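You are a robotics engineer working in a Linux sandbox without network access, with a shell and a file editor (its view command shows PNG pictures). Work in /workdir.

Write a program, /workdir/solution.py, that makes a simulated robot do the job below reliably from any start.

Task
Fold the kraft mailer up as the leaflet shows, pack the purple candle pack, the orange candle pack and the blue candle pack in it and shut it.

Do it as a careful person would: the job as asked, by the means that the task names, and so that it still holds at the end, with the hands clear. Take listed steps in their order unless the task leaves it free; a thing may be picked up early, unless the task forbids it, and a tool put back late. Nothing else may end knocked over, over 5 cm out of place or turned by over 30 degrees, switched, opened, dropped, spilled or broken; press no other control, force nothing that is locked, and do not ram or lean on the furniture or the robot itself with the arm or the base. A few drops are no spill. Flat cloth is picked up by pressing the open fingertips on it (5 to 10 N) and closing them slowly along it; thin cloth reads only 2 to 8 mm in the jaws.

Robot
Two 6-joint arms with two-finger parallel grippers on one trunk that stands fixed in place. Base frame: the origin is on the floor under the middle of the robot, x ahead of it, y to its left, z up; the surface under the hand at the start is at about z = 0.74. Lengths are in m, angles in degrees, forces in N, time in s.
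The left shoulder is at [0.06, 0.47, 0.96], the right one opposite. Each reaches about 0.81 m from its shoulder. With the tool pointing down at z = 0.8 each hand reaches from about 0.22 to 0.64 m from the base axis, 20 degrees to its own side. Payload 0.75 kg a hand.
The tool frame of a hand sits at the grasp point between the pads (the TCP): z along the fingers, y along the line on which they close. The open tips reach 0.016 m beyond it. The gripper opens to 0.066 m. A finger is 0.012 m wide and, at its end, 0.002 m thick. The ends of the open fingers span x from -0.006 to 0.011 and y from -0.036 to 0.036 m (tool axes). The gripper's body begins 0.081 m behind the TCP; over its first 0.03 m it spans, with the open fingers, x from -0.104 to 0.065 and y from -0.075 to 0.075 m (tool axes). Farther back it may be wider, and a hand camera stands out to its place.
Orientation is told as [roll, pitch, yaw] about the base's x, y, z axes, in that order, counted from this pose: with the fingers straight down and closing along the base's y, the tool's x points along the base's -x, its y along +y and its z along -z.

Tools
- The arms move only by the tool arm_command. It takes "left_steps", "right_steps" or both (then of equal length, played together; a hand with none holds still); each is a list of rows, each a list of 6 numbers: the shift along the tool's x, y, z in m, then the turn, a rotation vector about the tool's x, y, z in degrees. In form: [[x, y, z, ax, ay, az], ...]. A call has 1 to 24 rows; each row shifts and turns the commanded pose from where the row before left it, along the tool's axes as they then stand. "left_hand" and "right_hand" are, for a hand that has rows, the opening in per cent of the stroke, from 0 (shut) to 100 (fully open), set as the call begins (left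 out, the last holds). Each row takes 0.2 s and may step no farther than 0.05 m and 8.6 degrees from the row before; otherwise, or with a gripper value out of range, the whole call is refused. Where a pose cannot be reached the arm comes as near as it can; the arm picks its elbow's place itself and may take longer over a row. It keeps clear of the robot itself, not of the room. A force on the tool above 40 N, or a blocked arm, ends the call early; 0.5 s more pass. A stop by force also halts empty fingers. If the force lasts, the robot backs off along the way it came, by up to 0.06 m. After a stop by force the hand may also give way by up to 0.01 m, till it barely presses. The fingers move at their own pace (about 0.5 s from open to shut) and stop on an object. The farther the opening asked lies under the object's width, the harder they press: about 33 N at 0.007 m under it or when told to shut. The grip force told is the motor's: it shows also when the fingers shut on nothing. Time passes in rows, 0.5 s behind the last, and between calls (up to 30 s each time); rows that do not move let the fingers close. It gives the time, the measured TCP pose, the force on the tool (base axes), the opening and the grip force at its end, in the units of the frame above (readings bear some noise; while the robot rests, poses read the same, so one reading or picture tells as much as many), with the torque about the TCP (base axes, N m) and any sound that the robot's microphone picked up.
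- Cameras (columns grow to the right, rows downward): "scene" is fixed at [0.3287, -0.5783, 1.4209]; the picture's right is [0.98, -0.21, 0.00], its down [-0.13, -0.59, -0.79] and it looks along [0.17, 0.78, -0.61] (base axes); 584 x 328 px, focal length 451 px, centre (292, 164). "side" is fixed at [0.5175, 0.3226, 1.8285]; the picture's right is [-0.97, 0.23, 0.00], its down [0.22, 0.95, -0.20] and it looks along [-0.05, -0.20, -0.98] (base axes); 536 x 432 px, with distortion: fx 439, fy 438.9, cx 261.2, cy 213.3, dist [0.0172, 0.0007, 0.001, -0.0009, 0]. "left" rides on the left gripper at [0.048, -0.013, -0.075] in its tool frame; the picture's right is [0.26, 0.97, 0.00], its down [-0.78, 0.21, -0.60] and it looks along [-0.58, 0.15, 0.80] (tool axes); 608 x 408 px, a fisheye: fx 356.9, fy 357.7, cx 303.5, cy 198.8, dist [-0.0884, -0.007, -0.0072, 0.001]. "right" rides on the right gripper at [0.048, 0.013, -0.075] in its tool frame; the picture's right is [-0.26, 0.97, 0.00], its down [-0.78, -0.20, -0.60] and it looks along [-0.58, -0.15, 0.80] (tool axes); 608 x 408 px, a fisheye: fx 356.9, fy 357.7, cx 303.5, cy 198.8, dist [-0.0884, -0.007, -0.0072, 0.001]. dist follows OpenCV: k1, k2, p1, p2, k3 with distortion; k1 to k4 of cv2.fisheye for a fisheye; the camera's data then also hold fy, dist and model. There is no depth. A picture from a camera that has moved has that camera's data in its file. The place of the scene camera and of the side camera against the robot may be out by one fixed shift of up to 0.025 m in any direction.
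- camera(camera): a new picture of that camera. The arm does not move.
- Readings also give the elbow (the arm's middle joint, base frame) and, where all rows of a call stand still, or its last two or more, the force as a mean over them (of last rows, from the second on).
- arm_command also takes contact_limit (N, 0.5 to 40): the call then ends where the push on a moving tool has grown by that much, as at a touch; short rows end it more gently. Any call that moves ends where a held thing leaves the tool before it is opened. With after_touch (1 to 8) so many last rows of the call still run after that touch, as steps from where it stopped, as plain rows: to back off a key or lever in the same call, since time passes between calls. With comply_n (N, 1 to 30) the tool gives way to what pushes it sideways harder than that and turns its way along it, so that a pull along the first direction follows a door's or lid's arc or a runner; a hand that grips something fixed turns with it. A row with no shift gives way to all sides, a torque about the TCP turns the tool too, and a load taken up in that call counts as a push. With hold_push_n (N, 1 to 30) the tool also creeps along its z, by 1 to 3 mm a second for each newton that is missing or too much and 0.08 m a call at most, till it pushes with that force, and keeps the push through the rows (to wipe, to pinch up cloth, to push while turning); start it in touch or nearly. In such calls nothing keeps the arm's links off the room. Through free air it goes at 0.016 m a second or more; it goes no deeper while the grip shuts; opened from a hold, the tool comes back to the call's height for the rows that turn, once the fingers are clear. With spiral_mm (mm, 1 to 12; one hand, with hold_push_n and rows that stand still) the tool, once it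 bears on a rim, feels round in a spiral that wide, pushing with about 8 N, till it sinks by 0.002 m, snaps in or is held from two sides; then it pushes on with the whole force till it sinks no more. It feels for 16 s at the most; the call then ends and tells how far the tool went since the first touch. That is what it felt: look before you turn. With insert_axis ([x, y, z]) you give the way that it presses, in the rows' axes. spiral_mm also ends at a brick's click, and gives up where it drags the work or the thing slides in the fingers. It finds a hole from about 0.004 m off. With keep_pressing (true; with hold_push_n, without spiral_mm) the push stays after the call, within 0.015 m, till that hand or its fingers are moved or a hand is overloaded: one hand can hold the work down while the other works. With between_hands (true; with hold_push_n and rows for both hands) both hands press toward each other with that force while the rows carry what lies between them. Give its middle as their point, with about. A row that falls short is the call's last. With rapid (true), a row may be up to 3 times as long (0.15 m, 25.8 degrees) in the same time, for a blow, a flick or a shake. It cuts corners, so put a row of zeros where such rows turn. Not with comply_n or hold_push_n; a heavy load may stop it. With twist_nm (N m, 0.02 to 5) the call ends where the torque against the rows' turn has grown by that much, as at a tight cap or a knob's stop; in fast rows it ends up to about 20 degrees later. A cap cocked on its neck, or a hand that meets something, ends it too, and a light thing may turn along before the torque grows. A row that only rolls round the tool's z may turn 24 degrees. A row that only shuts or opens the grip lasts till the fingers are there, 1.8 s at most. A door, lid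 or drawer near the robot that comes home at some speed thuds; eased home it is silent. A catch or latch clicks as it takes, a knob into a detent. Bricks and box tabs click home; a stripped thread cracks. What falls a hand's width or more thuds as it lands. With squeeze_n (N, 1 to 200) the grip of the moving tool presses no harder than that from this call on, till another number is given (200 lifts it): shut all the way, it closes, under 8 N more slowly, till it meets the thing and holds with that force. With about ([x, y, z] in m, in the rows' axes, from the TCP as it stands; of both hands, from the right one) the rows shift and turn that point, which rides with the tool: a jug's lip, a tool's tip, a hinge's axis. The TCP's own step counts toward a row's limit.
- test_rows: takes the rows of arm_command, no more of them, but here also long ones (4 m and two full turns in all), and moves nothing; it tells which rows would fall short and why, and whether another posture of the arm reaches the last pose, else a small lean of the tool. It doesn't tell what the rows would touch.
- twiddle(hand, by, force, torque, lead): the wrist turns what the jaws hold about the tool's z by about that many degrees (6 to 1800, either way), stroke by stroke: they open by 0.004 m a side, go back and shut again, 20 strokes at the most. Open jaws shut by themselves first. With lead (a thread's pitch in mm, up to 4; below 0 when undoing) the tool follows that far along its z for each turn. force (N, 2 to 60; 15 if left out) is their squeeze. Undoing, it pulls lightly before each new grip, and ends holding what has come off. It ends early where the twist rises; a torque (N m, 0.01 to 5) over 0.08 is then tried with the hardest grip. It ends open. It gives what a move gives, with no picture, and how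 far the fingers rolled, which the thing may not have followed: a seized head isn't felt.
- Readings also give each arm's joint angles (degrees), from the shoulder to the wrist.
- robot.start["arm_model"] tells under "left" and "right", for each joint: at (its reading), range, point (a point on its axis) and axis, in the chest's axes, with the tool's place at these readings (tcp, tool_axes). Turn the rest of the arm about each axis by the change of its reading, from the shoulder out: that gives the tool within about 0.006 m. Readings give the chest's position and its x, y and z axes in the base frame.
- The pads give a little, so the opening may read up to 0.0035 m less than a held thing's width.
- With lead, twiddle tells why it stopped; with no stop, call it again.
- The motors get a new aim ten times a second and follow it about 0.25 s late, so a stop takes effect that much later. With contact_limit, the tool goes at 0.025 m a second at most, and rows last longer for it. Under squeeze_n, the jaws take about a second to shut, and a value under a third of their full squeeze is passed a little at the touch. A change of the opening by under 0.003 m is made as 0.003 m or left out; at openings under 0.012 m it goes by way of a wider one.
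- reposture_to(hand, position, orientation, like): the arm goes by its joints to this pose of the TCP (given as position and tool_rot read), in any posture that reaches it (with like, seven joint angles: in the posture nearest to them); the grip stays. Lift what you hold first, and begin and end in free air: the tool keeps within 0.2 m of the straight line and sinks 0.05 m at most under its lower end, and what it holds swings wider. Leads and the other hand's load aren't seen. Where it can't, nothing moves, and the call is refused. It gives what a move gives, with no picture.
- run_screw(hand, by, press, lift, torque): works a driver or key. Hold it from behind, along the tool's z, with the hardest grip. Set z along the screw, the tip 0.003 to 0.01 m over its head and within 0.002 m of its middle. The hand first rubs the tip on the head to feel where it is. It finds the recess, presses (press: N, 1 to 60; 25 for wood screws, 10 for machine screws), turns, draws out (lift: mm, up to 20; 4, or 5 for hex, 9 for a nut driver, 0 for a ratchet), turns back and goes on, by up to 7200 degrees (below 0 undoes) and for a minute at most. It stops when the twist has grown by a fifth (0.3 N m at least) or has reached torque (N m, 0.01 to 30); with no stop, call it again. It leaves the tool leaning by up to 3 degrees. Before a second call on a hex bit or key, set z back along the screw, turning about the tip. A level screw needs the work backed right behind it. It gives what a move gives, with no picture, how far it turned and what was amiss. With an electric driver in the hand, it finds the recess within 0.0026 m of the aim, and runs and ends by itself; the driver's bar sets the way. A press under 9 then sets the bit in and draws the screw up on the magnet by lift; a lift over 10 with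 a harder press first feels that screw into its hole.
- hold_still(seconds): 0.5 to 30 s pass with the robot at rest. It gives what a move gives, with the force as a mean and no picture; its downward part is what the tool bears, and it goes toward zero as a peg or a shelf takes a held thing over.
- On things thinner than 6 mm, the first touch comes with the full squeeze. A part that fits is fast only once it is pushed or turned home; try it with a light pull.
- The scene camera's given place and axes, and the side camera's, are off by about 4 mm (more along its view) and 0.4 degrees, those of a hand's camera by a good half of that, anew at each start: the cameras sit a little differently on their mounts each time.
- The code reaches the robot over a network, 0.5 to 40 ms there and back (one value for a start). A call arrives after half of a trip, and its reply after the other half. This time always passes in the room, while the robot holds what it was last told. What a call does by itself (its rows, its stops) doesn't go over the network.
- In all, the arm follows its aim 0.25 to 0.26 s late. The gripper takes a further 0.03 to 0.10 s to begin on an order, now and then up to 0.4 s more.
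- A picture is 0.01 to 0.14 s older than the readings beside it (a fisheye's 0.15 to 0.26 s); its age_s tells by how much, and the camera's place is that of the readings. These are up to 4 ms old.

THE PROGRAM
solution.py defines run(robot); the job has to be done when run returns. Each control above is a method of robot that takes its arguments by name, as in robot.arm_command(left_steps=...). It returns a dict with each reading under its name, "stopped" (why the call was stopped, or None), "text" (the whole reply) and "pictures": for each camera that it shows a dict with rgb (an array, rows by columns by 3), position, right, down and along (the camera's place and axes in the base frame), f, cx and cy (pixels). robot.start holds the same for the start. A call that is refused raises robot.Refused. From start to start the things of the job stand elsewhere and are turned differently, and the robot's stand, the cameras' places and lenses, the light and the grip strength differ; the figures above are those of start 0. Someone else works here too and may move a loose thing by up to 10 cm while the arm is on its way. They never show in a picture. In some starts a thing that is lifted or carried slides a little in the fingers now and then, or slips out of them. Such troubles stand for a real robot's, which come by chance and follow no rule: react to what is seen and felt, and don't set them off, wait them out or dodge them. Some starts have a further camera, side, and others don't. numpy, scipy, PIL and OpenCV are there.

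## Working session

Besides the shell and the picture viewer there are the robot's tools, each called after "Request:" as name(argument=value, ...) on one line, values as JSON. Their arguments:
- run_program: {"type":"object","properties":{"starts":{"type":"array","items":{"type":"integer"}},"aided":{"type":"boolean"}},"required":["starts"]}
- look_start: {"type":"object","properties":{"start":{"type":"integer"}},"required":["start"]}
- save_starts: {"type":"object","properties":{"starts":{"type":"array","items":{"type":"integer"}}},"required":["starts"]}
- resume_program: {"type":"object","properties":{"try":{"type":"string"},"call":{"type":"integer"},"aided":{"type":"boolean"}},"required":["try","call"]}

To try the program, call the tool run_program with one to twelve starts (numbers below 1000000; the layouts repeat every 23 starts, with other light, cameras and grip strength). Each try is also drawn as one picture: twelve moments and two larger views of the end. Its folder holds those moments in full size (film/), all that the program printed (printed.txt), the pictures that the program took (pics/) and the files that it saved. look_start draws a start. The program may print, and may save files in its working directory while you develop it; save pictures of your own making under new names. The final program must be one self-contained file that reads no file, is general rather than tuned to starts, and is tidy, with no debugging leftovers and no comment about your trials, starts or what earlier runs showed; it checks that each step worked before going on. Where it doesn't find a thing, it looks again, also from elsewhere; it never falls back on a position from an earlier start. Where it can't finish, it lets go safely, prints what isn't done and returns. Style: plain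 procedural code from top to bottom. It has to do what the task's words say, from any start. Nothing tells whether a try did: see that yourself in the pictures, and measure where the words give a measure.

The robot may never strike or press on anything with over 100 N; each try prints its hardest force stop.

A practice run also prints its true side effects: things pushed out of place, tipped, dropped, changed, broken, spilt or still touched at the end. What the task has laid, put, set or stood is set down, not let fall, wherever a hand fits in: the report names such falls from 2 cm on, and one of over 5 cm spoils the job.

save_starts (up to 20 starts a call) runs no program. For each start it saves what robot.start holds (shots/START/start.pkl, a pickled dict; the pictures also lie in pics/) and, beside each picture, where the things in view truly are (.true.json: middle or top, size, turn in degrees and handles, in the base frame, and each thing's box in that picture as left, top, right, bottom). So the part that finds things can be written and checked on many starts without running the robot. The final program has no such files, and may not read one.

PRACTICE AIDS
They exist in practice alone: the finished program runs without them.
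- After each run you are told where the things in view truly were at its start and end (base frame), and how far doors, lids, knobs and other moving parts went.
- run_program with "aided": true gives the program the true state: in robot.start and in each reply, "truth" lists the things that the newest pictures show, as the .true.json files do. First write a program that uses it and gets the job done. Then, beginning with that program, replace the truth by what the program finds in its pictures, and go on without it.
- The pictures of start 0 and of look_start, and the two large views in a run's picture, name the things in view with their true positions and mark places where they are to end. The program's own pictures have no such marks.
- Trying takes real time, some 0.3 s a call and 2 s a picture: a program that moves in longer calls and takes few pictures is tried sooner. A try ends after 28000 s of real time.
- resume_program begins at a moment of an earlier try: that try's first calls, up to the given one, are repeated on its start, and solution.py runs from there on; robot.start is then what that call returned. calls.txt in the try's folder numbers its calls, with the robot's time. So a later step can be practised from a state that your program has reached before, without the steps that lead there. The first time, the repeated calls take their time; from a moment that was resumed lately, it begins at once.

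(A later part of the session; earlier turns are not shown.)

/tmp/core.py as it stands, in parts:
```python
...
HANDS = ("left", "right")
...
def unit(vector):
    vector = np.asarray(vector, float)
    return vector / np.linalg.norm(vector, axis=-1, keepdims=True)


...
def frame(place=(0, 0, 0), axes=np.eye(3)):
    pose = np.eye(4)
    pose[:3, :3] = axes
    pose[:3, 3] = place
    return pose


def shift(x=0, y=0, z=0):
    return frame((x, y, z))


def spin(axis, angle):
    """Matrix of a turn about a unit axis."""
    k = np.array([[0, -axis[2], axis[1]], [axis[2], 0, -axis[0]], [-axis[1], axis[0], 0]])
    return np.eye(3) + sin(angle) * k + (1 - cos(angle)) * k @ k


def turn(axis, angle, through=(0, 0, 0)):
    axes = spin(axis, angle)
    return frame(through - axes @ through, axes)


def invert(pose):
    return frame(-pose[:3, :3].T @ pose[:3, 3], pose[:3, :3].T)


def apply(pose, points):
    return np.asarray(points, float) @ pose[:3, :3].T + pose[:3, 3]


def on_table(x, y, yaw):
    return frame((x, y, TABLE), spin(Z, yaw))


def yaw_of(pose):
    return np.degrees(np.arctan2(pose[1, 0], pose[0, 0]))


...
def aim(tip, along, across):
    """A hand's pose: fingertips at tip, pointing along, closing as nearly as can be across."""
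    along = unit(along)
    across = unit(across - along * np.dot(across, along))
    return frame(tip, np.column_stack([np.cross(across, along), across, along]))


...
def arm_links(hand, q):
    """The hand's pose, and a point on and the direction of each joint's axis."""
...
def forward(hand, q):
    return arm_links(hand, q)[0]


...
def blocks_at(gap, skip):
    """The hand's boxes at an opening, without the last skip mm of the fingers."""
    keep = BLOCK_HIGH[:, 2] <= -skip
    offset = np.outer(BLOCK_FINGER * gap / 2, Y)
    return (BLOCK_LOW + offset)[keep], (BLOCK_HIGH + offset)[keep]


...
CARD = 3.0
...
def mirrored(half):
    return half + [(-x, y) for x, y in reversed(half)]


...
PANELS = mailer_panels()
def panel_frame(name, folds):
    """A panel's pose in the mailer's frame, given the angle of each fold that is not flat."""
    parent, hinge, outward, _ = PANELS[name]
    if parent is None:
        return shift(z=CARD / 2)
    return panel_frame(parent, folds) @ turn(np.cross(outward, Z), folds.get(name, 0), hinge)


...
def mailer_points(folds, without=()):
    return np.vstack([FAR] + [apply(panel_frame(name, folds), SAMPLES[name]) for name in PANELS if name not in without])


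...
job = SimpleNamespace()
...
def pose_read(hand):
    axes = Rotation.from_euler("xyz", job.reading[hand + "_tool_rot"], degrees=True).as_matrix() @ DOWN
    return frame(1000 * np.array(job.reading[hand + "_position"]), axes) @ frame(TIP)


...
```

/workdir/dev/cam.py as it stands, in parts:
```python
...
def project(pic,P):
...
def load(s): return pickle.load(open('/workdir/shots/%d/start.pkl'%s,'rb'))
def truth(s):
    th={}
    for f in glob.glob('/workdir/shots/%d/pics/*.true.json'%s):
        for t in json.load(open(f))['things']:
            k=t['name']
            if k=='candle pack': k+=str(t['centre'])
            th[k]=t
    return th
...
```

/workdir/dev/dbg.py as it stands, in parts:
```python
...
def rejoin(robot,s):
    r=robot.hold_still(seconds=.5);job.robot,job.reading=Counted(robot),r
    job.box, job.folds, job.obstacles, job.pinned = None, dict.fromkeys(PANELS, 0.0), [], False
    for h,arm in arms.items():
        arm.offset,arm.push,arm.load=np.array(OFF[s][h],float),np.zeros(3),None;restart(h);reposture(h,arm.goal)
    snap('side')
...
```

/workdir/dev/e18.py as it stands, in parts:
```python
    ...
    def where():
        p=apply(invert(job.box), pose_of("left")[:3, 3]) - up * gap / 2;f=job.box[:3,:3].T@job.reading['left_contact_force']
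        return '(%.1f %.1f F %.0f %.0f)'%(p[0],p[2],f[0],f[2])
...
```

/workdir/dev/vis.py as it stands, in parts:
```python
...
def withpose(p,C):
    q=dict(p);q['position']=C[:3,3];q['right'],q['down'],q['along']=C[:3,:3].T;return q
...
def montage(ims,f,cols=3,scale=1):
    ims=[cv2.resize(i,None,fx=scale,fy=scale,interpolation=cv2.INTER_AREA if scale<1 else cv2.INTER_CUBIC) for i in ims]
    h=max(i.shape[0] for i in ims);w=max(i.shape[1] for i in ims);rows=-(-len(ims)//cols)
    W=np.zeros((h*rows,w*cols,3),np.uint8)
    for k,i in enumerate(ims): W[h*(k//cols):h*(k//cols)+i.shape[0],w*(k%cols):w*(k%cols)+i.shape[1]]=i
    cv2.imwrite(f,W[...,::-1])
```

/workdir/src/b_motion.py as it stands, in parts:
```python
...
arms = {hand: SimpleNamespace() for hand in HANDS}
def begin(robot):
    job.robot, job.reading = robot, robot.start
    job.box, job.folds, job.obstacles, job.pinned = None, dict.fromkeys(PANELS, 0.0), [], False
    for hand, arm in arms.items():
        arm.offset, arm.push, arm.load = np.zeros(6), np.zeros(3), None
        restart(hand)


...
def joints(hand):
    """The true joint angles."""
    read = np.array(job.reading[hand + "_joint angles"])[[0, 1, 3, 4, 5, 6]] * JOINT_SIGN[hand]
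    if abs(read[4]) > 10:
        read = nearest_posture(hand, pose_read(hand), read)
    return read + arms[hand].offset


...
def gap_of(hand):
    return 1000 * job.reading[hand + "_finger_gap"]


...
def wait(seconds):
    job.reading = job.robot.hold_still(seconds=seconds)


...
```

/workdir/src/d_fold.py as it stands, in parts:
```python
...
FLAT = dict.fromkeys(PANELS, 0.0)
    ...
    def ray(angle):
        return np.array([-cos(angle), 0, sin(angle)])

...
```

View /workdir/m1.png

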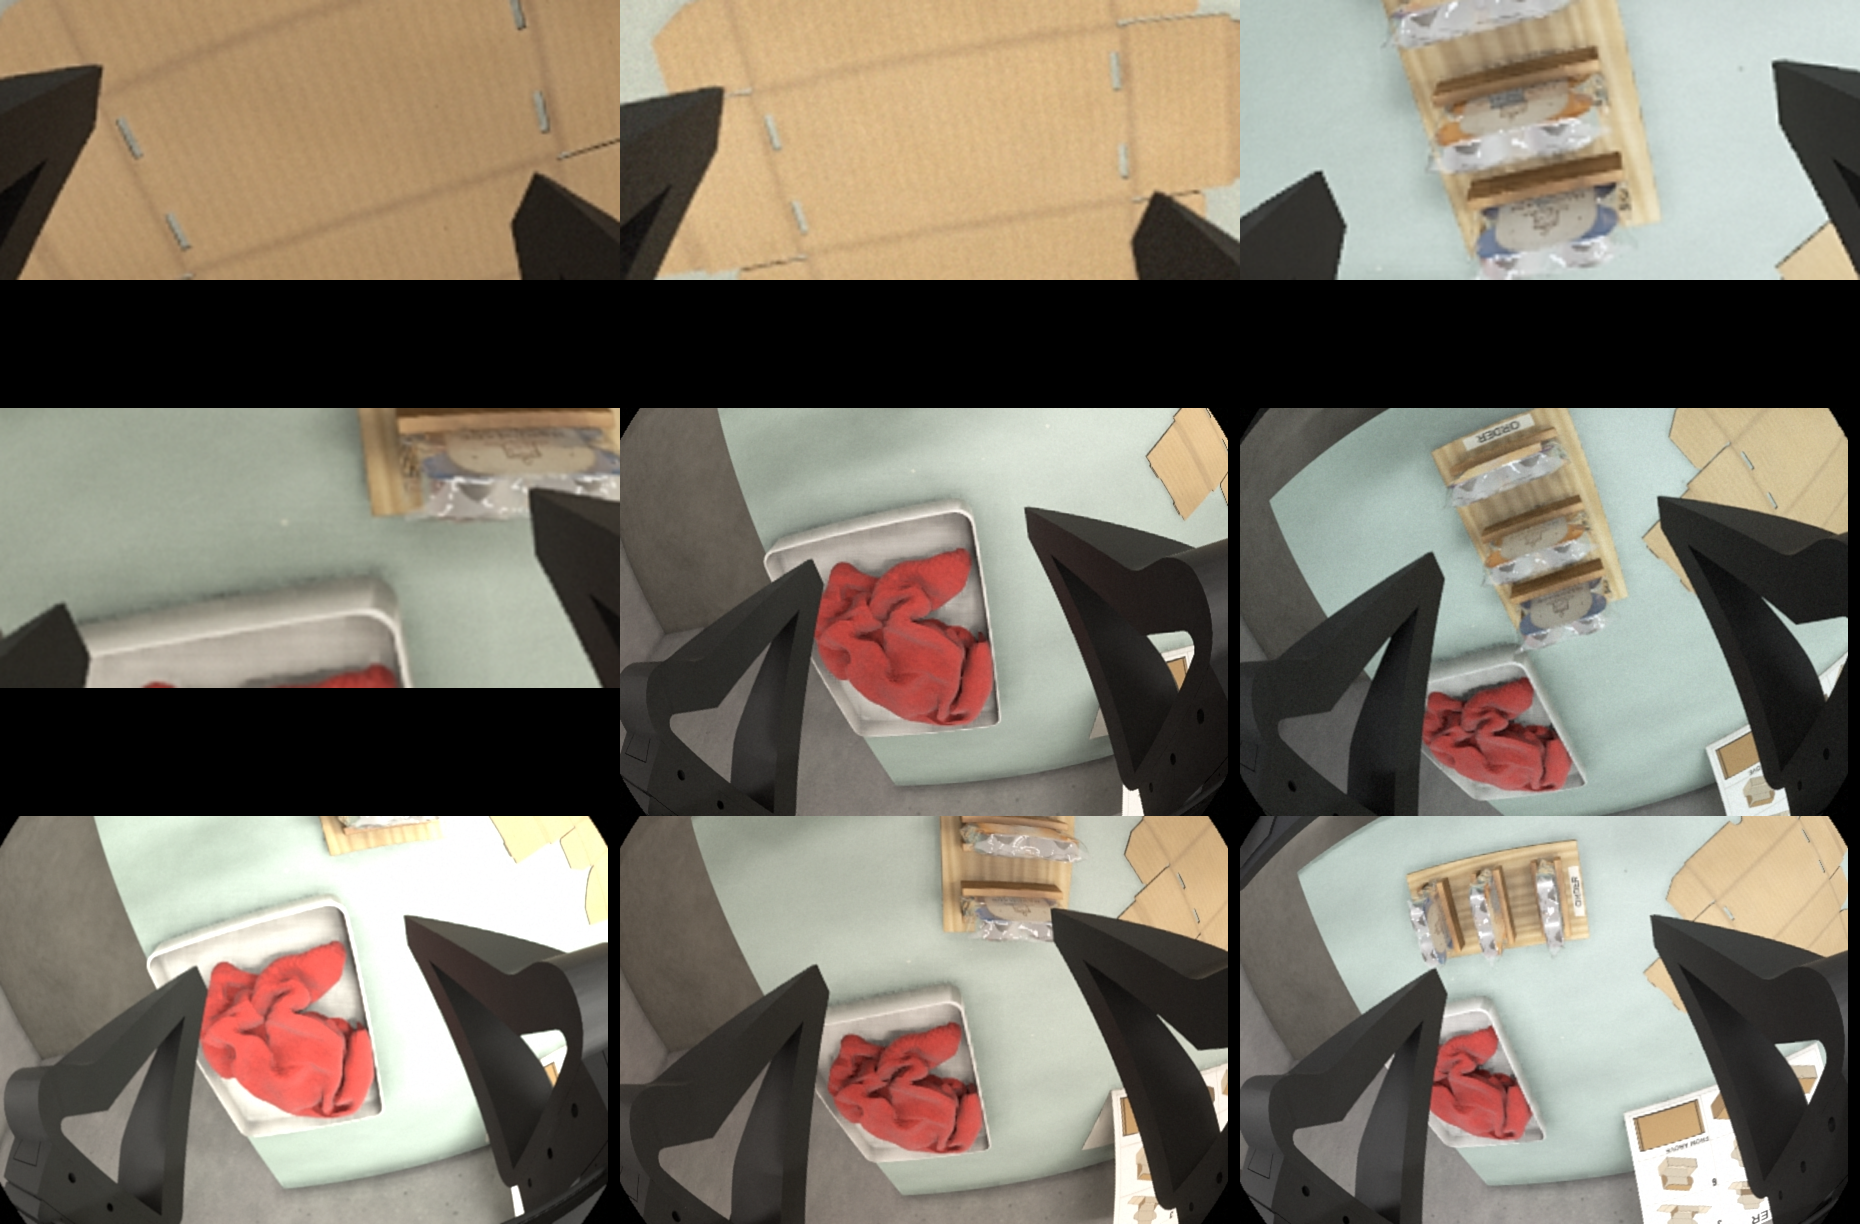

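```bash
cd /workdir; python3 - <<'E'
import sys;sys.path.insert(0,'/tmp');sys.path.insert(0,'dev')
from vis import *
import core
from core import frame,invert,apply,job,pose_read
np.set_printoptions(precision=1,suppress=True,linewidth=200)
R={}
for s in range(23):
    st=load(s);job.reading=st
    for h in core.HANDS:
        p=st['pictures'][h];C=frame(1000*p['position'],np.array([p['right'],p['down'],p['along']]).T);M=invert(pose_read(h))@C
        q=withpose(p,M);g=cv2.resize(cv2.GaussianBlur(p['rgb'].astype(np.float32).max(2),(0,0),.7),None,fx=3,fy=3)
        row=[]
        for f in(1,-1):
            P=np.array([-6,33*f,0.]);uv=project(q,P);d=project(q,P+[-1,-.3*f,.3])-uv;d/=np.linalg.norm(d)
            u,v=(3*uv+1).astype(int);w=g[v-75:v+75,u-75:u+75];lo,hi=np.percentile(w,(3,50))
            if hi<2*lo: continue
            yy,xx=np.nonzero(w<(lo+hi)/2);i=np.argmax(xx*d[0]+yy*d[1]);t=(np.array([xx[i]+u-75,yy[i]+v-75])-1)/3
            r=ray(q,t)[0];X=M[:3,3]+r*(33*f-M[1,3])/r[1];X2=M[:3,3]+r*(-M[2,3])/r[2]
            R.setdefault((h,f),[]).append((s,*X2[:2],*t))
for k,v in R.items():
    v=np.array(v);print(k,len(v),np.median(v[:,1:],0),v[:,1:].std(0));print('  ',v[:,1:3].T)
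E
```

```text
('left', 1) 21 [-14.1  40.8 410.3 204.3] [0.4 1.8 4.4 2.2]
   [[-14.3 -13.5 -13.8 -13.7 -13.8 -14.3 -14.  -13.7 -14.1 -14.4 -14.5 -15.  -13.9 -13.5 -14.1 -14.8 -13.8 -13.8 -14.6 -14.6 -14.4]
 [ 40.4  43.3  42.   42.5  42.1  39.6  42.   42.7  40.7  39.7  39.   36.9  42.1  44.5  40.8  38.4  41.3  41.6  39.6  39.4  39.8]]
('left', -1) 15 [-16.  -40.1 171.3 156.3] [1.3 1.3 4.3 3.9]
   [[-16.1 -15.6 -16.  -16.5 -15.3 -16.3 -15.9 -15.6 -16.3 -13.4 -16.3 -16.3 -11.5 -15.7 -16.1]
 [-38.8 -37.  -38.8 -40.3 -40.7 -40.3 -38.8 -40.6 -40.4 -40.9 -40.1 -40.1 -41.  -37.1 -38.6]]
('right', 1) 18 [-15.9  38.3 431.5 157.5] [1.8 1.4 3.9 5.6]
   [[-14.8 -15.6 -15.4 -16.3 -15.9 -16.1 -16.  -15.7 -16.4 -16.2 -13.2 -15.9 -15.9 -15.9 -15.6 -16.2 -15.9  -8.6]
 [ 40.5  36.7  36.1  39.6  37.6  39.   38.6  37.3  39.8  39.3  40.6  37.9  37.9  37.7  36.3  39.2  37.9  41. ]]
('right', -1) 23 [-14.2 -40.5 199.  203.7] [2.5 4.1 9.  7.9]
   [[-14.2 -14.3 -13.8 -14.1 -14.9 -14.2 -13.2 -14.2 -14.9 -14.1 -14.5  -7.7 -14.3 -13.6 -13.9 -14.  -14.6 -12.1 -14.4 -13.9 -14.2  -3.9 -14.6]
 [-41.3 -39.5 -42.5 -40.5 -38.2 -40.3 -44.7 -41.  -38.1 -41.  -40.  -25.4 -40.8 -43.4 -42.1 -42.1 -39.4 -39.1 -39.3 -42.3 -40.7 -29.6 -38.8]]
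```

```bash
cd /workdir; cat > /tmp/tips.py <<'E'
import sys;sys.path.insert(0,'/tmp');sys.path.insert(0,'/workdir/dev')
from vis import *
import core
from core import frame,invert,apply,job,pose_read
np.set_printoptions(precision=1,suppress=True,linewidth=200)
R={}
for s in range(23):
    st=load(s);job.reading=st
    for h in core.HANDS:
        p=st['pictures'][h];C=frame(1000*p['position'],np.array([p['right'],p['down'],p['along']]).T);M=invert(pose_read(h))@C
        q=withpose(p,M);g=cv2.resize(cv2.GaussianBlur(p['rgb'].astype(np.float32).max(2),(0,0),.7),None,fx=3,fy=3)
        for f in(1,-1):
            P=np.array([6,33*f,0.]);uv=project(q,P);d=project(q,P+[1,-.3*f,.3])-uv;d/=np.linalg.norm(d)
            u,v=(3*uv+1).astype(int);w=g[v-75:v+75,u-75:u+75];lo,hi=np.percentile(w,(3,60))
            if hi<2*lo: continue
            yy,xx=np.nonzero(w<(lo+hi)/2);i=np.argmax(xx*d[0]+yy*d[1]);t=(np.array([xx[i]+u-75,yy[i]+v-75])-1)/3
            r=ray(q,t)[0];X=M[:3,3]+r*(33*f-M[1,3])/r[1];X2=M[:3,3]+r*(-M[2,3])/r[2]
            R.setdefault((h,f),{})[s]=(*X2[:2],*t,*X)
for k,v in R.items():
    v=np.array(list(v.values()));print(k,len(v),np.median(v,0),v.std(0))
for h in core.HANDS:
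    for s in (3,12,22): print(h,s,np.array([R[h,f].get(s,[0]*7)[:2] for f in(1,-1)]).ravel())
    print(np.array([R[h,1][s][1]-R[h,-1][s][1] for s in range(23) if s in R[h,1] and s in R[h,-1]]))
E
python3 /tmp/tips.py
```

```text
('left', 1) 23 [  6.   34.6 418.  148.7   7.6  33.   -3.1] [2.  2.1 5.1 4.9 2.5 0.  4.1]
('left', -1) 23 [  6.1 -34.4 197.7  95.3   9.1 -33.   -6. ] [2.  2.3 5.8 6.  5.4 0.  9.9]
('right', 1) 22 [  6.7  33.4 410.7  94.3   8.2  33.   -1.9] [1.7 1.6 4.9 4.9 3.4 0.  7.1]
('right', -1) 23 [  6.4 -34.2 190.  148.3   7.5 -33.   -2.5] [ 2.4  3.9 10.8  8.2  3.5  0.   9.3]
left 3 [  6.5  36.4   6.6 -34.5]
left 12 [  4.7  29.6   4.7 -37.1]
left 22 [  4.3  34.6   4.5 -32.2]
[66.4 69.8 67.4 70.8 66.6 67.  67.4 71.1 67.2 67.  68.9 68.2 66.8 67.6 65.8 73.3 68.6 70.3 66.1 71.4 66.6 67.1 66.8]
right 3 [  5.   32.    5.2 -34.5]
right 12 [  8.4  36.4   8.1 -33.3]
right 22 [  0.    0.    5.6 -33.1]
[70.1 55.8 69.2 66.4 66.6 66.4 70.8 68.2 68.8 68.3 67.1 69.3 69.7 74.  66.1 69.4 64.4 70.1 67.4 70.5 59.5 57.3]
```

```bash
cd /workdir; cat > src/c_see.py <<'E'


# ---------------------------------------------------------------- seeing
# A shape is a model, its pose and its folds.  It is laid over the pictures and moved till its edges lie on theirs.

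def model_of(outlines, thickness):
    """Points along the edges of some panels, and a map of the panels as they lie flat."""
    points, outward, owner, chart = [], [], [], np.zeros((600, 600), np.uint8)
    for i, outline in enumerate(outlines.values()):
        outline = np.array(outline, np.float32)
        cv2.fillPoly(chart, [np.round(outline + 300).astype(np.int32)], i + 1)
        sense = np.sign(cv2.contourArea(outline, True))
        for a, b in zip(outline, np.roll(outline, -1, 0)):
            count = int(np.linalg.norm(b - a) / 5)
            points += [(*(a + (b - a) * (k + 0.5) / count), 0) for k in range(count)]
            outward += [sense * np.cross(unit((*(b - a), 0)), Z)] * count
            owner += [i] * count
    return SimpleNamespace(names=list(outlines), thickness=thickness, chart=chart,
                           points=np.array(points), outward=np.array(outward), owner=np.array(owner))


MAILER = model_of({name: panel[3] for name, panel in PANELS.items()}, CARD)
RACK = model_of({"base": mirrored([(60, -100), (60, 100)])}, 9.5)
BROWN_STEP, LIGHT_STEP = 0.15, 0.14  # how much colour and brightness change over 2 px at a clear edge
STEADY = np.array([0.6, 0.6, 0.6, 0.12, 0.12, 0.12])  # how far a camera may lie from its calibrated pose


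def dot(a, b):
    return (a * b).sum(-1)


def nudge(motion):
    return frame(motion[:3], Rotation.from_rotvec(motion[3:], degrees=True).as_matrix())


def view_of(name, picture):
    """A picture, as maps of brownness and brightness, with what the arms read when it was taken."""
    red, green, blue = np.moveaxis(cv2.GaussianBlur(picture["rgb"].astype(np.float32), (0, 0), 0.7) + 8, 2, 0)
    axes = Rotation.from_matrix(np.array([picture[key] for key in ("right", "down", "along")]).T).as_matrix()
    given = frame(1000 * np.array(picture["position"]), axes)
    return SimpleNamespace(
        name=name, picture=picture, given=invert(pose_read(name)) @ given if name in HANDS else given, slip=np.zeros(6),
        brown=(red - blue) / (red + blue) + (red - green) / (red + green), light=np.log(red + green),
        read={hand: joints(hand) - arms[hand].offset for hand in HANDS}, gaps={hand: gap_of(hand) for hand in HANDS})


def take_views(names):
    wait(0.5)
    return [view_of(name, job.robot.camera(camera=name)["pictures"][name]) for name in names]


def camera_pose(view):
    carrier = forward(view.name, view.read[view.name] + arms[view.name].offset) if view.name in HANDS else np.eye(4)
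    return carrier @ view.given @ nudge(job.mounts[view.name] + view.slip)


def project(picture, points):
    """The pixels of points in the camera's frame.  Those behind it get a place outside the picture."""
    x, y, z = np.moveaxis(points, -1, 0)
    k = picture.get("dist")
    if picture.get("model") == "fisheye":
        radius = np.hypot(x, y) + 1e-9
        angle = np.minimum(np.arctan2(radius, z), 1.25)
        scale = angle * np.polyval([*k[::-1], 1], angle ** 2) / radius
        x, y = x * scale, y * scale
    else:
        x, y = np.clip(np.array([x, y]) / np.maximum(z, 1e-3), -2, 2)
        if k is not None:
            square = x * x + y * y
            scale = np.polyval([k[4], k[1], k[0], 1], square)
            x, y = x * scale + 2 * k[2] * x * y + k[3] * (square + 2 * x * x), y * scale + 2 * k[3] * x * y + k[2] * (square + 2 * y * y)
    return np.stack([picture["f"] * x + picture["cx"], picture.get("fy", picture["f"]) * y + picture["cy"]], -1)


def sample(image, pixels):
    """An image's values at rows of pixels; not a number outside it."""
    return cv2.remap(image, pixels.astype(np.float32), None, cv2.INTER_LINEAR, borderValue=np.nan)


def behind_robot(view, eye, points):
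    """Which points an arm hides from the eye."""
    hidden = np.zeros(len(points), bool)
    for hand in HANDS:
        pose, pivots, axes = arm_links(hand, view.read[hand] + arms[hand].offset)
        low, high = blocks_at(view.gaps[hand], 0)
        margin = 0.5 if hand == view.name else 6
        solids = [(pose, low - margin, high + margin)]
        for a, b, half in ((pivots[2], pivots[3], 42), (pivots[1], pivots[2], 52), (pivots[0] - 130 * Z, pivots[0], 65)):
            solids.append((aim(a, b - a, axes[1]), -np.full((1, 3), half), np.array([[half, half, half + np.linalg.norm(b - a)]])))
        for pose, low, high in solids:
            start = apply(invert(pose), eye)
            way = apply(invert(pose), points)[:, None] - start + 1e-9
            enter, leave = np.sort([(low - start) / way, (high - start) / way], 0)
            hidden |= ((enter.max(2) < np.minimum(leave.min(2), 1)) & (enter.max(2) > 0)).any(1)
    return hidden


def first_hit(model, frames, eye, targets):
    """The first panel on the line of sight to each target (-1 for none), and how far behind the target it lies."""
    starts = np.einsum("pij,pi->pj", frames[:, :3, :3], eye - frames[:, :3, 3])[:, None]
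    ways = (targets - eye) @ frames[:, :3, :3]
    shares = -starts[..., 2] / (ways[..., 2] + 1e-9)
    cells = np.clip(starts[..., :2] + shares[..., None] * ways[..., :2] + 300.5, 0, 599).astype(int)
    hits = (model.chart[cells[..., 1], cells[..., 0]] == 1 + np.arange(len(frames))[:, None]) & (shares > 0)
    shares = np.where(hits, shares, 1e3)
    return np.where(hits.any(0), shares.argmin(0), -1), (shares.min(0) - 1) * np.linalg.norm(targets - eye, axis=1)


def edges_of(shape, eye):
    """The edge points that the eye sees, with the way out of their panel across the line of sight.
    A point is on the rim if nothing of the shape lies behind it."""
    model = shape.model
    frames = np.array([shape.pose @ shift(z=(model.thickness - CARD) / 2) @ panel_frame(name, shape.folds) for name in model.names])
    own = frames[model.owner]
    points = own[:, :3, 3] + np.einsum("nij,nj->ni", own[:, :3, :3], model.points)
    outward, normal = np.einsum("nij,nj->ni", own[:, :3, :3], model.outward), own[:, :3, 2]
    across = np.cross(np.cross(normal, outward), unit(points - eye))
    length = np.linalg.norm(across, axis=1)
    across *= (np.where(dot(across, outward) < 0, -1, 1) / (length + 1e-9))[:, None]
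    contour = points + normal * np.sign(dot(normal, across))[:, None] * model.thickness / 2
    inner, inner_depth = first_hit(model, frames, eye, points - 2 * across)
    outer, outer_depth = first_hit(model, frames, eye, contour + across * (2 + np.linalg.norm(points - eye, axis=1) / 400)[:, None])
    rim = outer < 0
    alike = (np.abs(dot(frames[outer, :3, 2], normal)) > 0.85) & (outer_depth < 25)
    seen = ((inner == model.owner) | (inner_depth > -4)) & (rim | ((outer_depth > -8) & ~alike)) & (length > 0.35)
    return SimpleNamespace(points=np.where(rim[:, None], contour, points)[seen], across=across[seen], rim=rim[seen], owner=model.owner[seen],
                           flat=np.einsum("nji,nj->ni", own[:, :3, :3], np.where(rim[:, None], contour, points) - own[:, :3, 3])[seen],
                           tangent=np.cross(normal, outward)[seen])


def match_edges(shape, view, reach):
    """Looks up to reach mm to both sides of each edge point for the edge in the picture."""
    camera = camera_pose(view)
    edges = edges_of(shape, camera[:3, 3])
    at, along, out = (project(view.picture, apply(invert(camera), edges.points + way)) for way in (0, edges.tangent, edges.across))
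    normal = unit((along - at)[:, ::-1] * (1, -1) + 1e-9)
    scale = dot(out - at, normal)
    normal, scale = normal * np.sign(scale)[:, None], np.abs(scale)
    shares = np.linspace(-1, 1, 11 + 2 * int(reach))
    offsets = np.maximum(2, reach * scale)[:, None] * shares
    inside, outside = (at[:, None] + (offsets + step)[..., None] * normal[:, None] for step in (-1, 1))
    strength = np.where(edges.rim[:, None], (sample(view.brown, inside) - sample(view.brown, outside)) / BROWN_STEP,
                        np.abs(sample(view.light, inside) - sample(view.light, outside)) / LIGHT_STEP)
    usable = ~np.isnan(strength).any(1) & ~behind_robot(view, camera[:3, 3], edges.points + edges.across * min(reach, 4))
    strength, rows = np.nan_to_num(strength), np.arange(len(at))
    peaks = np.zeros_like(strength)
    peaks[:, 1:-1] = strength[:, 1:-1] * (strength[:, 1:-1] >= np.maximum(strength[:, 2:], strength[:, :-2]))
    best = np.argmax(np.tanh(1.5 * peaks) * (1 - 0.5 * shares ** 2), 1).clip(1, len(shares) - 2)
    before, top, after = (strength[rows, best + step] for step in (-1, 0, 1))
    offset = offsets[rows, best] + (offsets[:, 1] - offsets[:, 0]) * np.clip((after - before) / (4 * top - 2 * after - 2 * before + 1e-9), -0.5, 0.5)
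    found = dict(vars(edges), normal=normal, line=dot(at, normal) + offset, miss=offset / (scale + 1e-9),
                 clear=np.clip(2.5 * peaks[rows, best] - 0.6, 0, 1), noise=np.hypot(0.6, scale * np.where(edges.rim, 0.8, 2)), scale=scale)
    view.edges = SimpleNamespace(**{key: values[usable] for key, values in found.items()})


def carried_by(fold):
    return [name for name in PANELS if name == fold or (PANELS[name][0] == fold)] + [
        name for child in PANELS if PANELS[child][0] == fold for name in carried_by(child)]


def edge_equations(shape, view, index):
    """How far (px) the matched edges lie from the shape's, and how that changes with each unknown."""
    edges, camera, model = view.edges, camera_pose(view), shape.model
    frames = np.array([shift(z=(model.thickness - CARD) / 2) @ panel_frame(name, shape.folds) for name in model.names])
    local = frames[edges.owner, :3, 3] + np.einsum("nij,nj->ni", frames[edges.owner, :3, :3], edges.flat)
    points = apply(shape.pose, local)
    seen = apply(invert(camera), points)
    at = dot(project(view.picture, seen), edges.normal)
    in_camera = np.column_stack([dot(project(view.picture, seen + 0.1 * axis), edges.normal) - at for axis in (X, Y, Z)]) / 0.1
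    in_room = in_camera @ camera[:3, :3].T
    in_shape = in_room @ shape.pose[:3, :3]
    slopes = {"pose": np.column_stack([in_shape[:, :2], np.radians(np.cross(local, in_shape)[:, 2])])}
    slopes["slip", index] = slopes["mount", view.name] = -np.hstack([in_camera, np.radians(np.cross(seen, in_camera))])
    for name, pose in zip(model.names[1:], frames[1:]):
        hinge, axis = apply(pose, PANELS[name][1]), pose[:3, :3] @ np.cross(PANELS[name][2], Z)
        carried = np.isin(edges.owner, [model.names.index(panel) for panel in carried_by(name)])
        slopes[name] = np.radians(np.cross(local - hinge, in_shape) @ axis * carried)[:, None]
    if view.name in HANDS:
        _, pivots, axes = arm_links(view.name, view.read[view.name] + arms[view.name].offset)
        slopes["arm", view.name] = -np.radians(dot(np.cross(points[:, None] - pivots, in_room[:, None]), axes))
    return edges.line - at, slopes


def improve(shape, views, spread, moved, tolerance):
    """One step of a robust least-squares fit.  Spread tells how far each unknown may be off, and moved how far it has gone.
    Returns how well each is known."""
    sizes = np.cumsum([0] + [len(values) for values in spread.values()])
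    weight = np.concatenate(list(spread.values())) ** -2.0
    misses, rows, noise, width, clear = [], [], [], [], []
    for index, view in enumerate(views):
        miss, slopes = edge_equations(shape, view, index)
        misses.append(miss)
        rows.append(np.hstack([slopes.get(key, np.zeros((len(miss), len(values)))) for key, values in spread.items()]))
        noise.append(view.edges.noise)
        width.append(np.maximum(view.edges.noise, tolerance * view.edges.scale))
        clear.append(view.edges.clear * np.where(view.edges.rim, 1, 0.4))
    misses, rows, noise, width, clear = map(np.concatenate, (misses, rows, noise, width, clear))
    gone = np.concatenate([moved.setdefault(key, np.zeros(len(values))) for key, values in spread.items()])
    step = np.zeros(len(gone))
    for softening in (4, 3, 2, 1.5, 1, 1):
        weighted = rows.T * clear / (2 * width) ** 2 / (1 + ((misses - rows @ step) / width / softening) ** 2) ** 2
        normal_matrix = weighted @ rows + np.diag(weight)
        step = np.linalg.solve(normal_matrix, weighted @ misses - weight * gone)
    for key, part in zip(spread, np.split(step, sizes[1:-1])):
        moved[key] += part
        if key == "pose":
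            shape.pose = shape.pose @ frame((*part[:2], 0), spin(Z, part[2]))
        elif key in PANELS:
            shape.folds[key] += part[0]
        elif key[0] == "slip":
            views[key[1]].slip += part
        elif key[0] == "mount":
            job.mounts[key[1]] += part
        else:
            arms[key[1]].offset += part
    return dict(zip(spread, np.split(np.sqrt(np.diag(np.linalg.inv(normal_matrix))), sizes[1:-1])))


def fit(shape, views, spread, reaches, slip=STEADY):
    """Moves the unknowns till the edges agree, looking less far for them each time."""
    spread = {key: np.atleast_1d(values).astype(float) for key, values in spread.items()}
    spread.update({("slip", index): slip for index in range(len(views))})
    moved = {("slip", index): view.slip.copy() for index, view in enumerate(views)}
    for reach in reaches:
        for view in views:
            match_edges(shape, view, reach)
        doubt = improve(shape, views, spread, moved, reach / 4)
    return doubt


def agreement(shape, views):
    """How many points of the shape's rim the pictures bear out, and their share of those in view."""
    borne = []
    for view in views:
        match_edges(shape, view, 2.5)
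        borne += list(view.edges.clear[view.edges.rim] > 0.3)
    return sum(borne), sum(borne) / max(1, len(borne))


def search(shape, views, span, turns, stride, eye=None):
    """Tries the shape all over a square and at some turns, and leaves it where it is brown and its surroundings are not."""
    steps = np.arange(-span, span + 1, stride)
    shifts = np.array(list(product(steps, steps, (0,))), np.float32)
    middle = apply(shape.pose, mailer_points(shape.folds)[1:].mean(0) * (shape.model is MAILER)) * (1, 1, 0)
    scores = np.zeros((len(turns), len(shifts)))
    for view in views:
        camera = camera_pose(view)
        edges = edges_of(shape, camera[:3, 3] if eye is None else eye)
        some = np.flatnonzero(edges.rim)[::max(1, edges.rim.sum() // 70)]
        probes = np.vstack([edges.points[some] + side * stride * edges.across[some] for side in (-1, 1)])
        for score, angle in zip(scores, turns if len(some) else ()):
            seen = apply(invert(camera) @ turn(Z, angle, middle), probes) + (shifts @ camera[:3, :3])[:, None]
            inside, outside = np.split(sample(view.brown, project(view.picture, seen.astype(np.float32))), 2, axis=1)
            score += np.nan_to_num(np.clip(inside - outside, -0.2, 0.2)).sum(1)
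    angle, place = np.unravel_index(scores.argmax(), scores.shape)
    shape.pose = frame(shifts[place]) @ turn(Z, turns[angle], middle) @ shape.pose


def support(shape, views):
    """Edges of the shape that the pictures show count for it, and those that they don't count against it."""
    total = 0
    for view in views:
        match_edges(shape, view, 3)
        edges = view.edges
        total += ((edges.clear - 0.5) * np.where(edges.rim, 1, 0.5)).sum() * min(1, np.median(np.r_[edges.scale, 1]))
    return total


def scan(shape, views, fold, spread):
    """Tries a fold at the angles that it may have, and leaves it at the likeliest."""
    expected, scores = shape.folds[fold], {}
    for angle in expected + np.arange(-2.5 * spread, 2.5 * spread + 1, 5):
        shape.folds[fold] = angle
        if mailer_points(shape.folds)[:, 2].min() > -4:
            scores[angle] = support(shape, views) - 0.5 * ((angle - expected) / spread) ** 2
    shape.folds[fold] = max(scores, key=scores.get, default=expected)
E
sed -i 's/^    job.box, job.folds, job.obstacles, job.pinned = None, dict.fromkeys(PANELS, 0.0), \[\], False$/&\n    job.mounts = {name: np.zeros(6) for name in robot.start["pictures"]}/' src/b_motion.py
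cat > dev/off.py <<'E'
"""offline access to the sources"""
import sys,os,glob,pickle,time;sys.path.insert(0,'/workdir/dev')
_src=''.join(open(f).read() for f in sorted(glob.glob('/workdir/src/[a-y]_*.py')))+open('/workdir/dev/dbg.py').read()
exec(compile(_src,'sources','exec'))
from cam import load,truth
from vis import montage
def start(s):
    st=load(s);begin(SimpleNamespace(start=st));return st
def true_box(s):
    t=truth(s)['kraft mailer'];return on_table(1000*t['centre'][0],1000*t['centre'][1],t['yaw'])
def diff(a,b):
    d=invert(b)@a;return np.r_[d[:2,3],yaw_of(d)]
def drawn(shape,view,reach=3,zoom=1):
    match_edges(shape,view,reach);e=view.edges;im=view.picture['rgb'].copy()
    uv=project(view.picture,apply(invert(camera_pose(view)),e.points))
    if view.name not in HANDS and len(uv):
        c=np.clip(uv.mean(0)-(101,68),0,(im.shape[1]-203,im.shape[0]-136)).astype(int);im=cv2.resize(im[c[1]:c[1]+136,c[0]:c[0]+203],None,fx=3,fy=3,interpolation=cv2.INTER_CUBIC);uv=(uv-c)*3+1
    for u,r,c in zip(uv,e.rim,e.clear):
        cv2.circle(im,tuple((u*8).astype(int).tolist()),10,((0,0,255) if r else (0,255,255)) if c>.3 else ((255,0,0) if r else (255,0,255)),-1,cv2.LINE_AA,3)
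    return im
E
cat > /tmp/t1.py <<'E'
exec(open('/workdir/dev/off.py').read())
ims=[]
for s in range(23):
    st=start(s);V={n:view_of(n,p) for n,p in st['pictures'].items()};row=[]
    for n in V:
        t0=time.time()
        sh=SimpleNamespace(model=MAILER,pose=on_table(400,150,0)@shift(y=-58),folds=dict(FLAT))
        search(sh,[V[n]],240,range(0,360,6),14,np.array([400,150,5000.]));t1=time.time()
        fit(sh,[V[n]],{'pose':(15,15,5)},(16,10,6,4,3),slip=np.array([10,10,10,3,3,3.]) if n in HANDS else np.array([10,10,10,.4,.4,.4]))
        a=agreement(sh,[V[n]]);row.append('%s %s %d %.2f'%(n[:2],diff(sh.pose,true_box(s)).round().astype(int),*a))
        if s in(0,3,12): ims.append(drawn(sh,V[n]))
    print(s,' | '.join(row),'%.1f %.1f'%(t1-t0,time.time()-t1))
montage(ims,'/workdir/m1.png',4,.8)
E
python3 /tmp/t1.py 2>&1 | sed -E 's/ +/ /g'
```

```text
0 sc [ 5 -6 1] 281 0.99 | ri [ 2 5 -2] 83 0.94 | le [ 6 -4 0] 201 1.00 | si [23 -6 0] 303 1.00 0.5 0.1
1 sc [-12 12 0] 313 0.99 | ri [-2 1 1] 76 0.97 | le [ 2 1 -3] 227 0.99 | si [-2 21 0] 229 1.00 0.5 0.1
2 sc [-13 -14 0] 191 0.95 | ri [ 1 311 101] 21 0.27 | le [-1 -5 1] 196 0.97 | si [-19 -5 0] 228 0.85 0.5 0.1
3 sc [-11 30 0] 133 0.82 | ri [ 174 149 -112] 41 0.49 | le [-8 5 1] 206 0.93 | si [-10 17 1] 251 0.98 0.5 0.1
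4 sc [-14 3 0] 340 0.99 | ri [ -3 -10 4] 78 0.80 | le [ 5 2 -3] 232 1.00 | si [-17 -9 0] 305 0.99 0.6 0.1
5 sc [-8 15 0] 345 1.00 | ri [ 99 -137 140] 33 0.32 | le [-6 12 3] 210 1.00 | si [-13 21 0] 310 0.98 0.4 0.1
6 sc [23 3 0] 331 0.99 | ri [12 9 -1] 140 0.97 | le [ 1 -11 0] 203 0.95 | si [11 5 0] 270 0.97 0.4 0.1
7 sc [29 4 0] 325 0.94 | ri [298 -22 96] 24 0.16 | le [-8 0 2] 195 1.00 | si [20 -9 0] 207 0.95 0.5 0.1
8 sc [-21 3 0] 297 0.91 | ri [ 157 -258 30] 12 0.09 | le [-1 7 5] 184 0.99 | si [-13 -2 0] 267 0.98 0.6 0.1
9 sc [-11 23 0] 278 0.99 | ri [140 -85 155] 34 0.31 | le [-1 8 0] 198 0.99 | si [ 0 24 0] 211 1.00 0.5 0.1
10 sc [ 5 25 0] 237 1.00 | ri [ 2 13 1] 28 0.56 | le [-2 0 4] 181 0.97 | si [10 19 0] 264 0.96 0.6 0.1
11 sc [11 27 0] 319 0.93 | ri [ -6 -21 6] 124 0.98 | le [-7 5 1] 215 0.97 | si [-3 22 0] 236 0.88 0.6 0.1
12 sc [8 8 0] 220 0.92 | ri [131 -66 163] 38 0.31 | le [ 4 7 -2] 198 0.93 | si [7 6 0] 227 0.90 0.6 0.1
13 sc [-13 -13 0] 343 1.00 | ri [390 97 128] 37 0.16 | le [-4 6 0] 235 0.99 | si [-16 -4 0] 270 0.99 0.5 0.1
14 sc [-1 16 0] 342 1.00 | ri [398 -84 163] 32 0.14 | le [-6 -2 4] 225 1.00 | si [-1 20 0] 287 1.00 0.6 0.1
15 sc [27 -4 0] 285 1.00 | ri [-10 10 -2] 32 0.89 | le [-8 4 0] 246 1.00 | si [18 -5 0] 208 1.00 0.6 0.1
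16 sc [-17 -7 -1] 144 0.82 | ri [272 136 106] 10 0.22 | le [ 0 9 -3] 188 0.99 | si [-14 7 1] 219 0.82 0.5 0.1
17 sc [15 9 0] 343 1.00 | ri [ 13 -12 1] 58 0.94 | le [ 2 5 -1] 250 0.99 | si [4 4 0] 341 1.00 0.6 0.1
18 sc [-21 17 0] 194 0.89 | ri [375 178 -90] 36 0.14 | le [17 -7 4] 176 0.99 | si [-10 20 0] 181 0.90 0.4 0.1
19 sc [-32 8 0] 190 1.00 | ri [22 -2 0] 173 0.95 | le [ 5 -3 1] 210 0.98 | si [-9 6 0] 209 0.99 0.6 0.1
20 sc [12 11 0] 225 1.00 | ri [323 53 -81] 22 0.09 | le [1 5 3] 194 1.00 | si [11 9 0] 305 0.99 0.5 0.1
21 sc [ 8 17 0] 214 0.95 | ri [369 78 -67] 27 0.13 | le [-6 10 -5] 188 0.99 | si [18 11 1] 202 0.93 0.6 0.1
22 sc [-7 27 -1] 137 0.92 | ri [ 65 -85 126] 8 0.23 | le [ 2 -3 0] 185 0.98 | si [-10 20 0] 256 0.94 0.5 0.1
```

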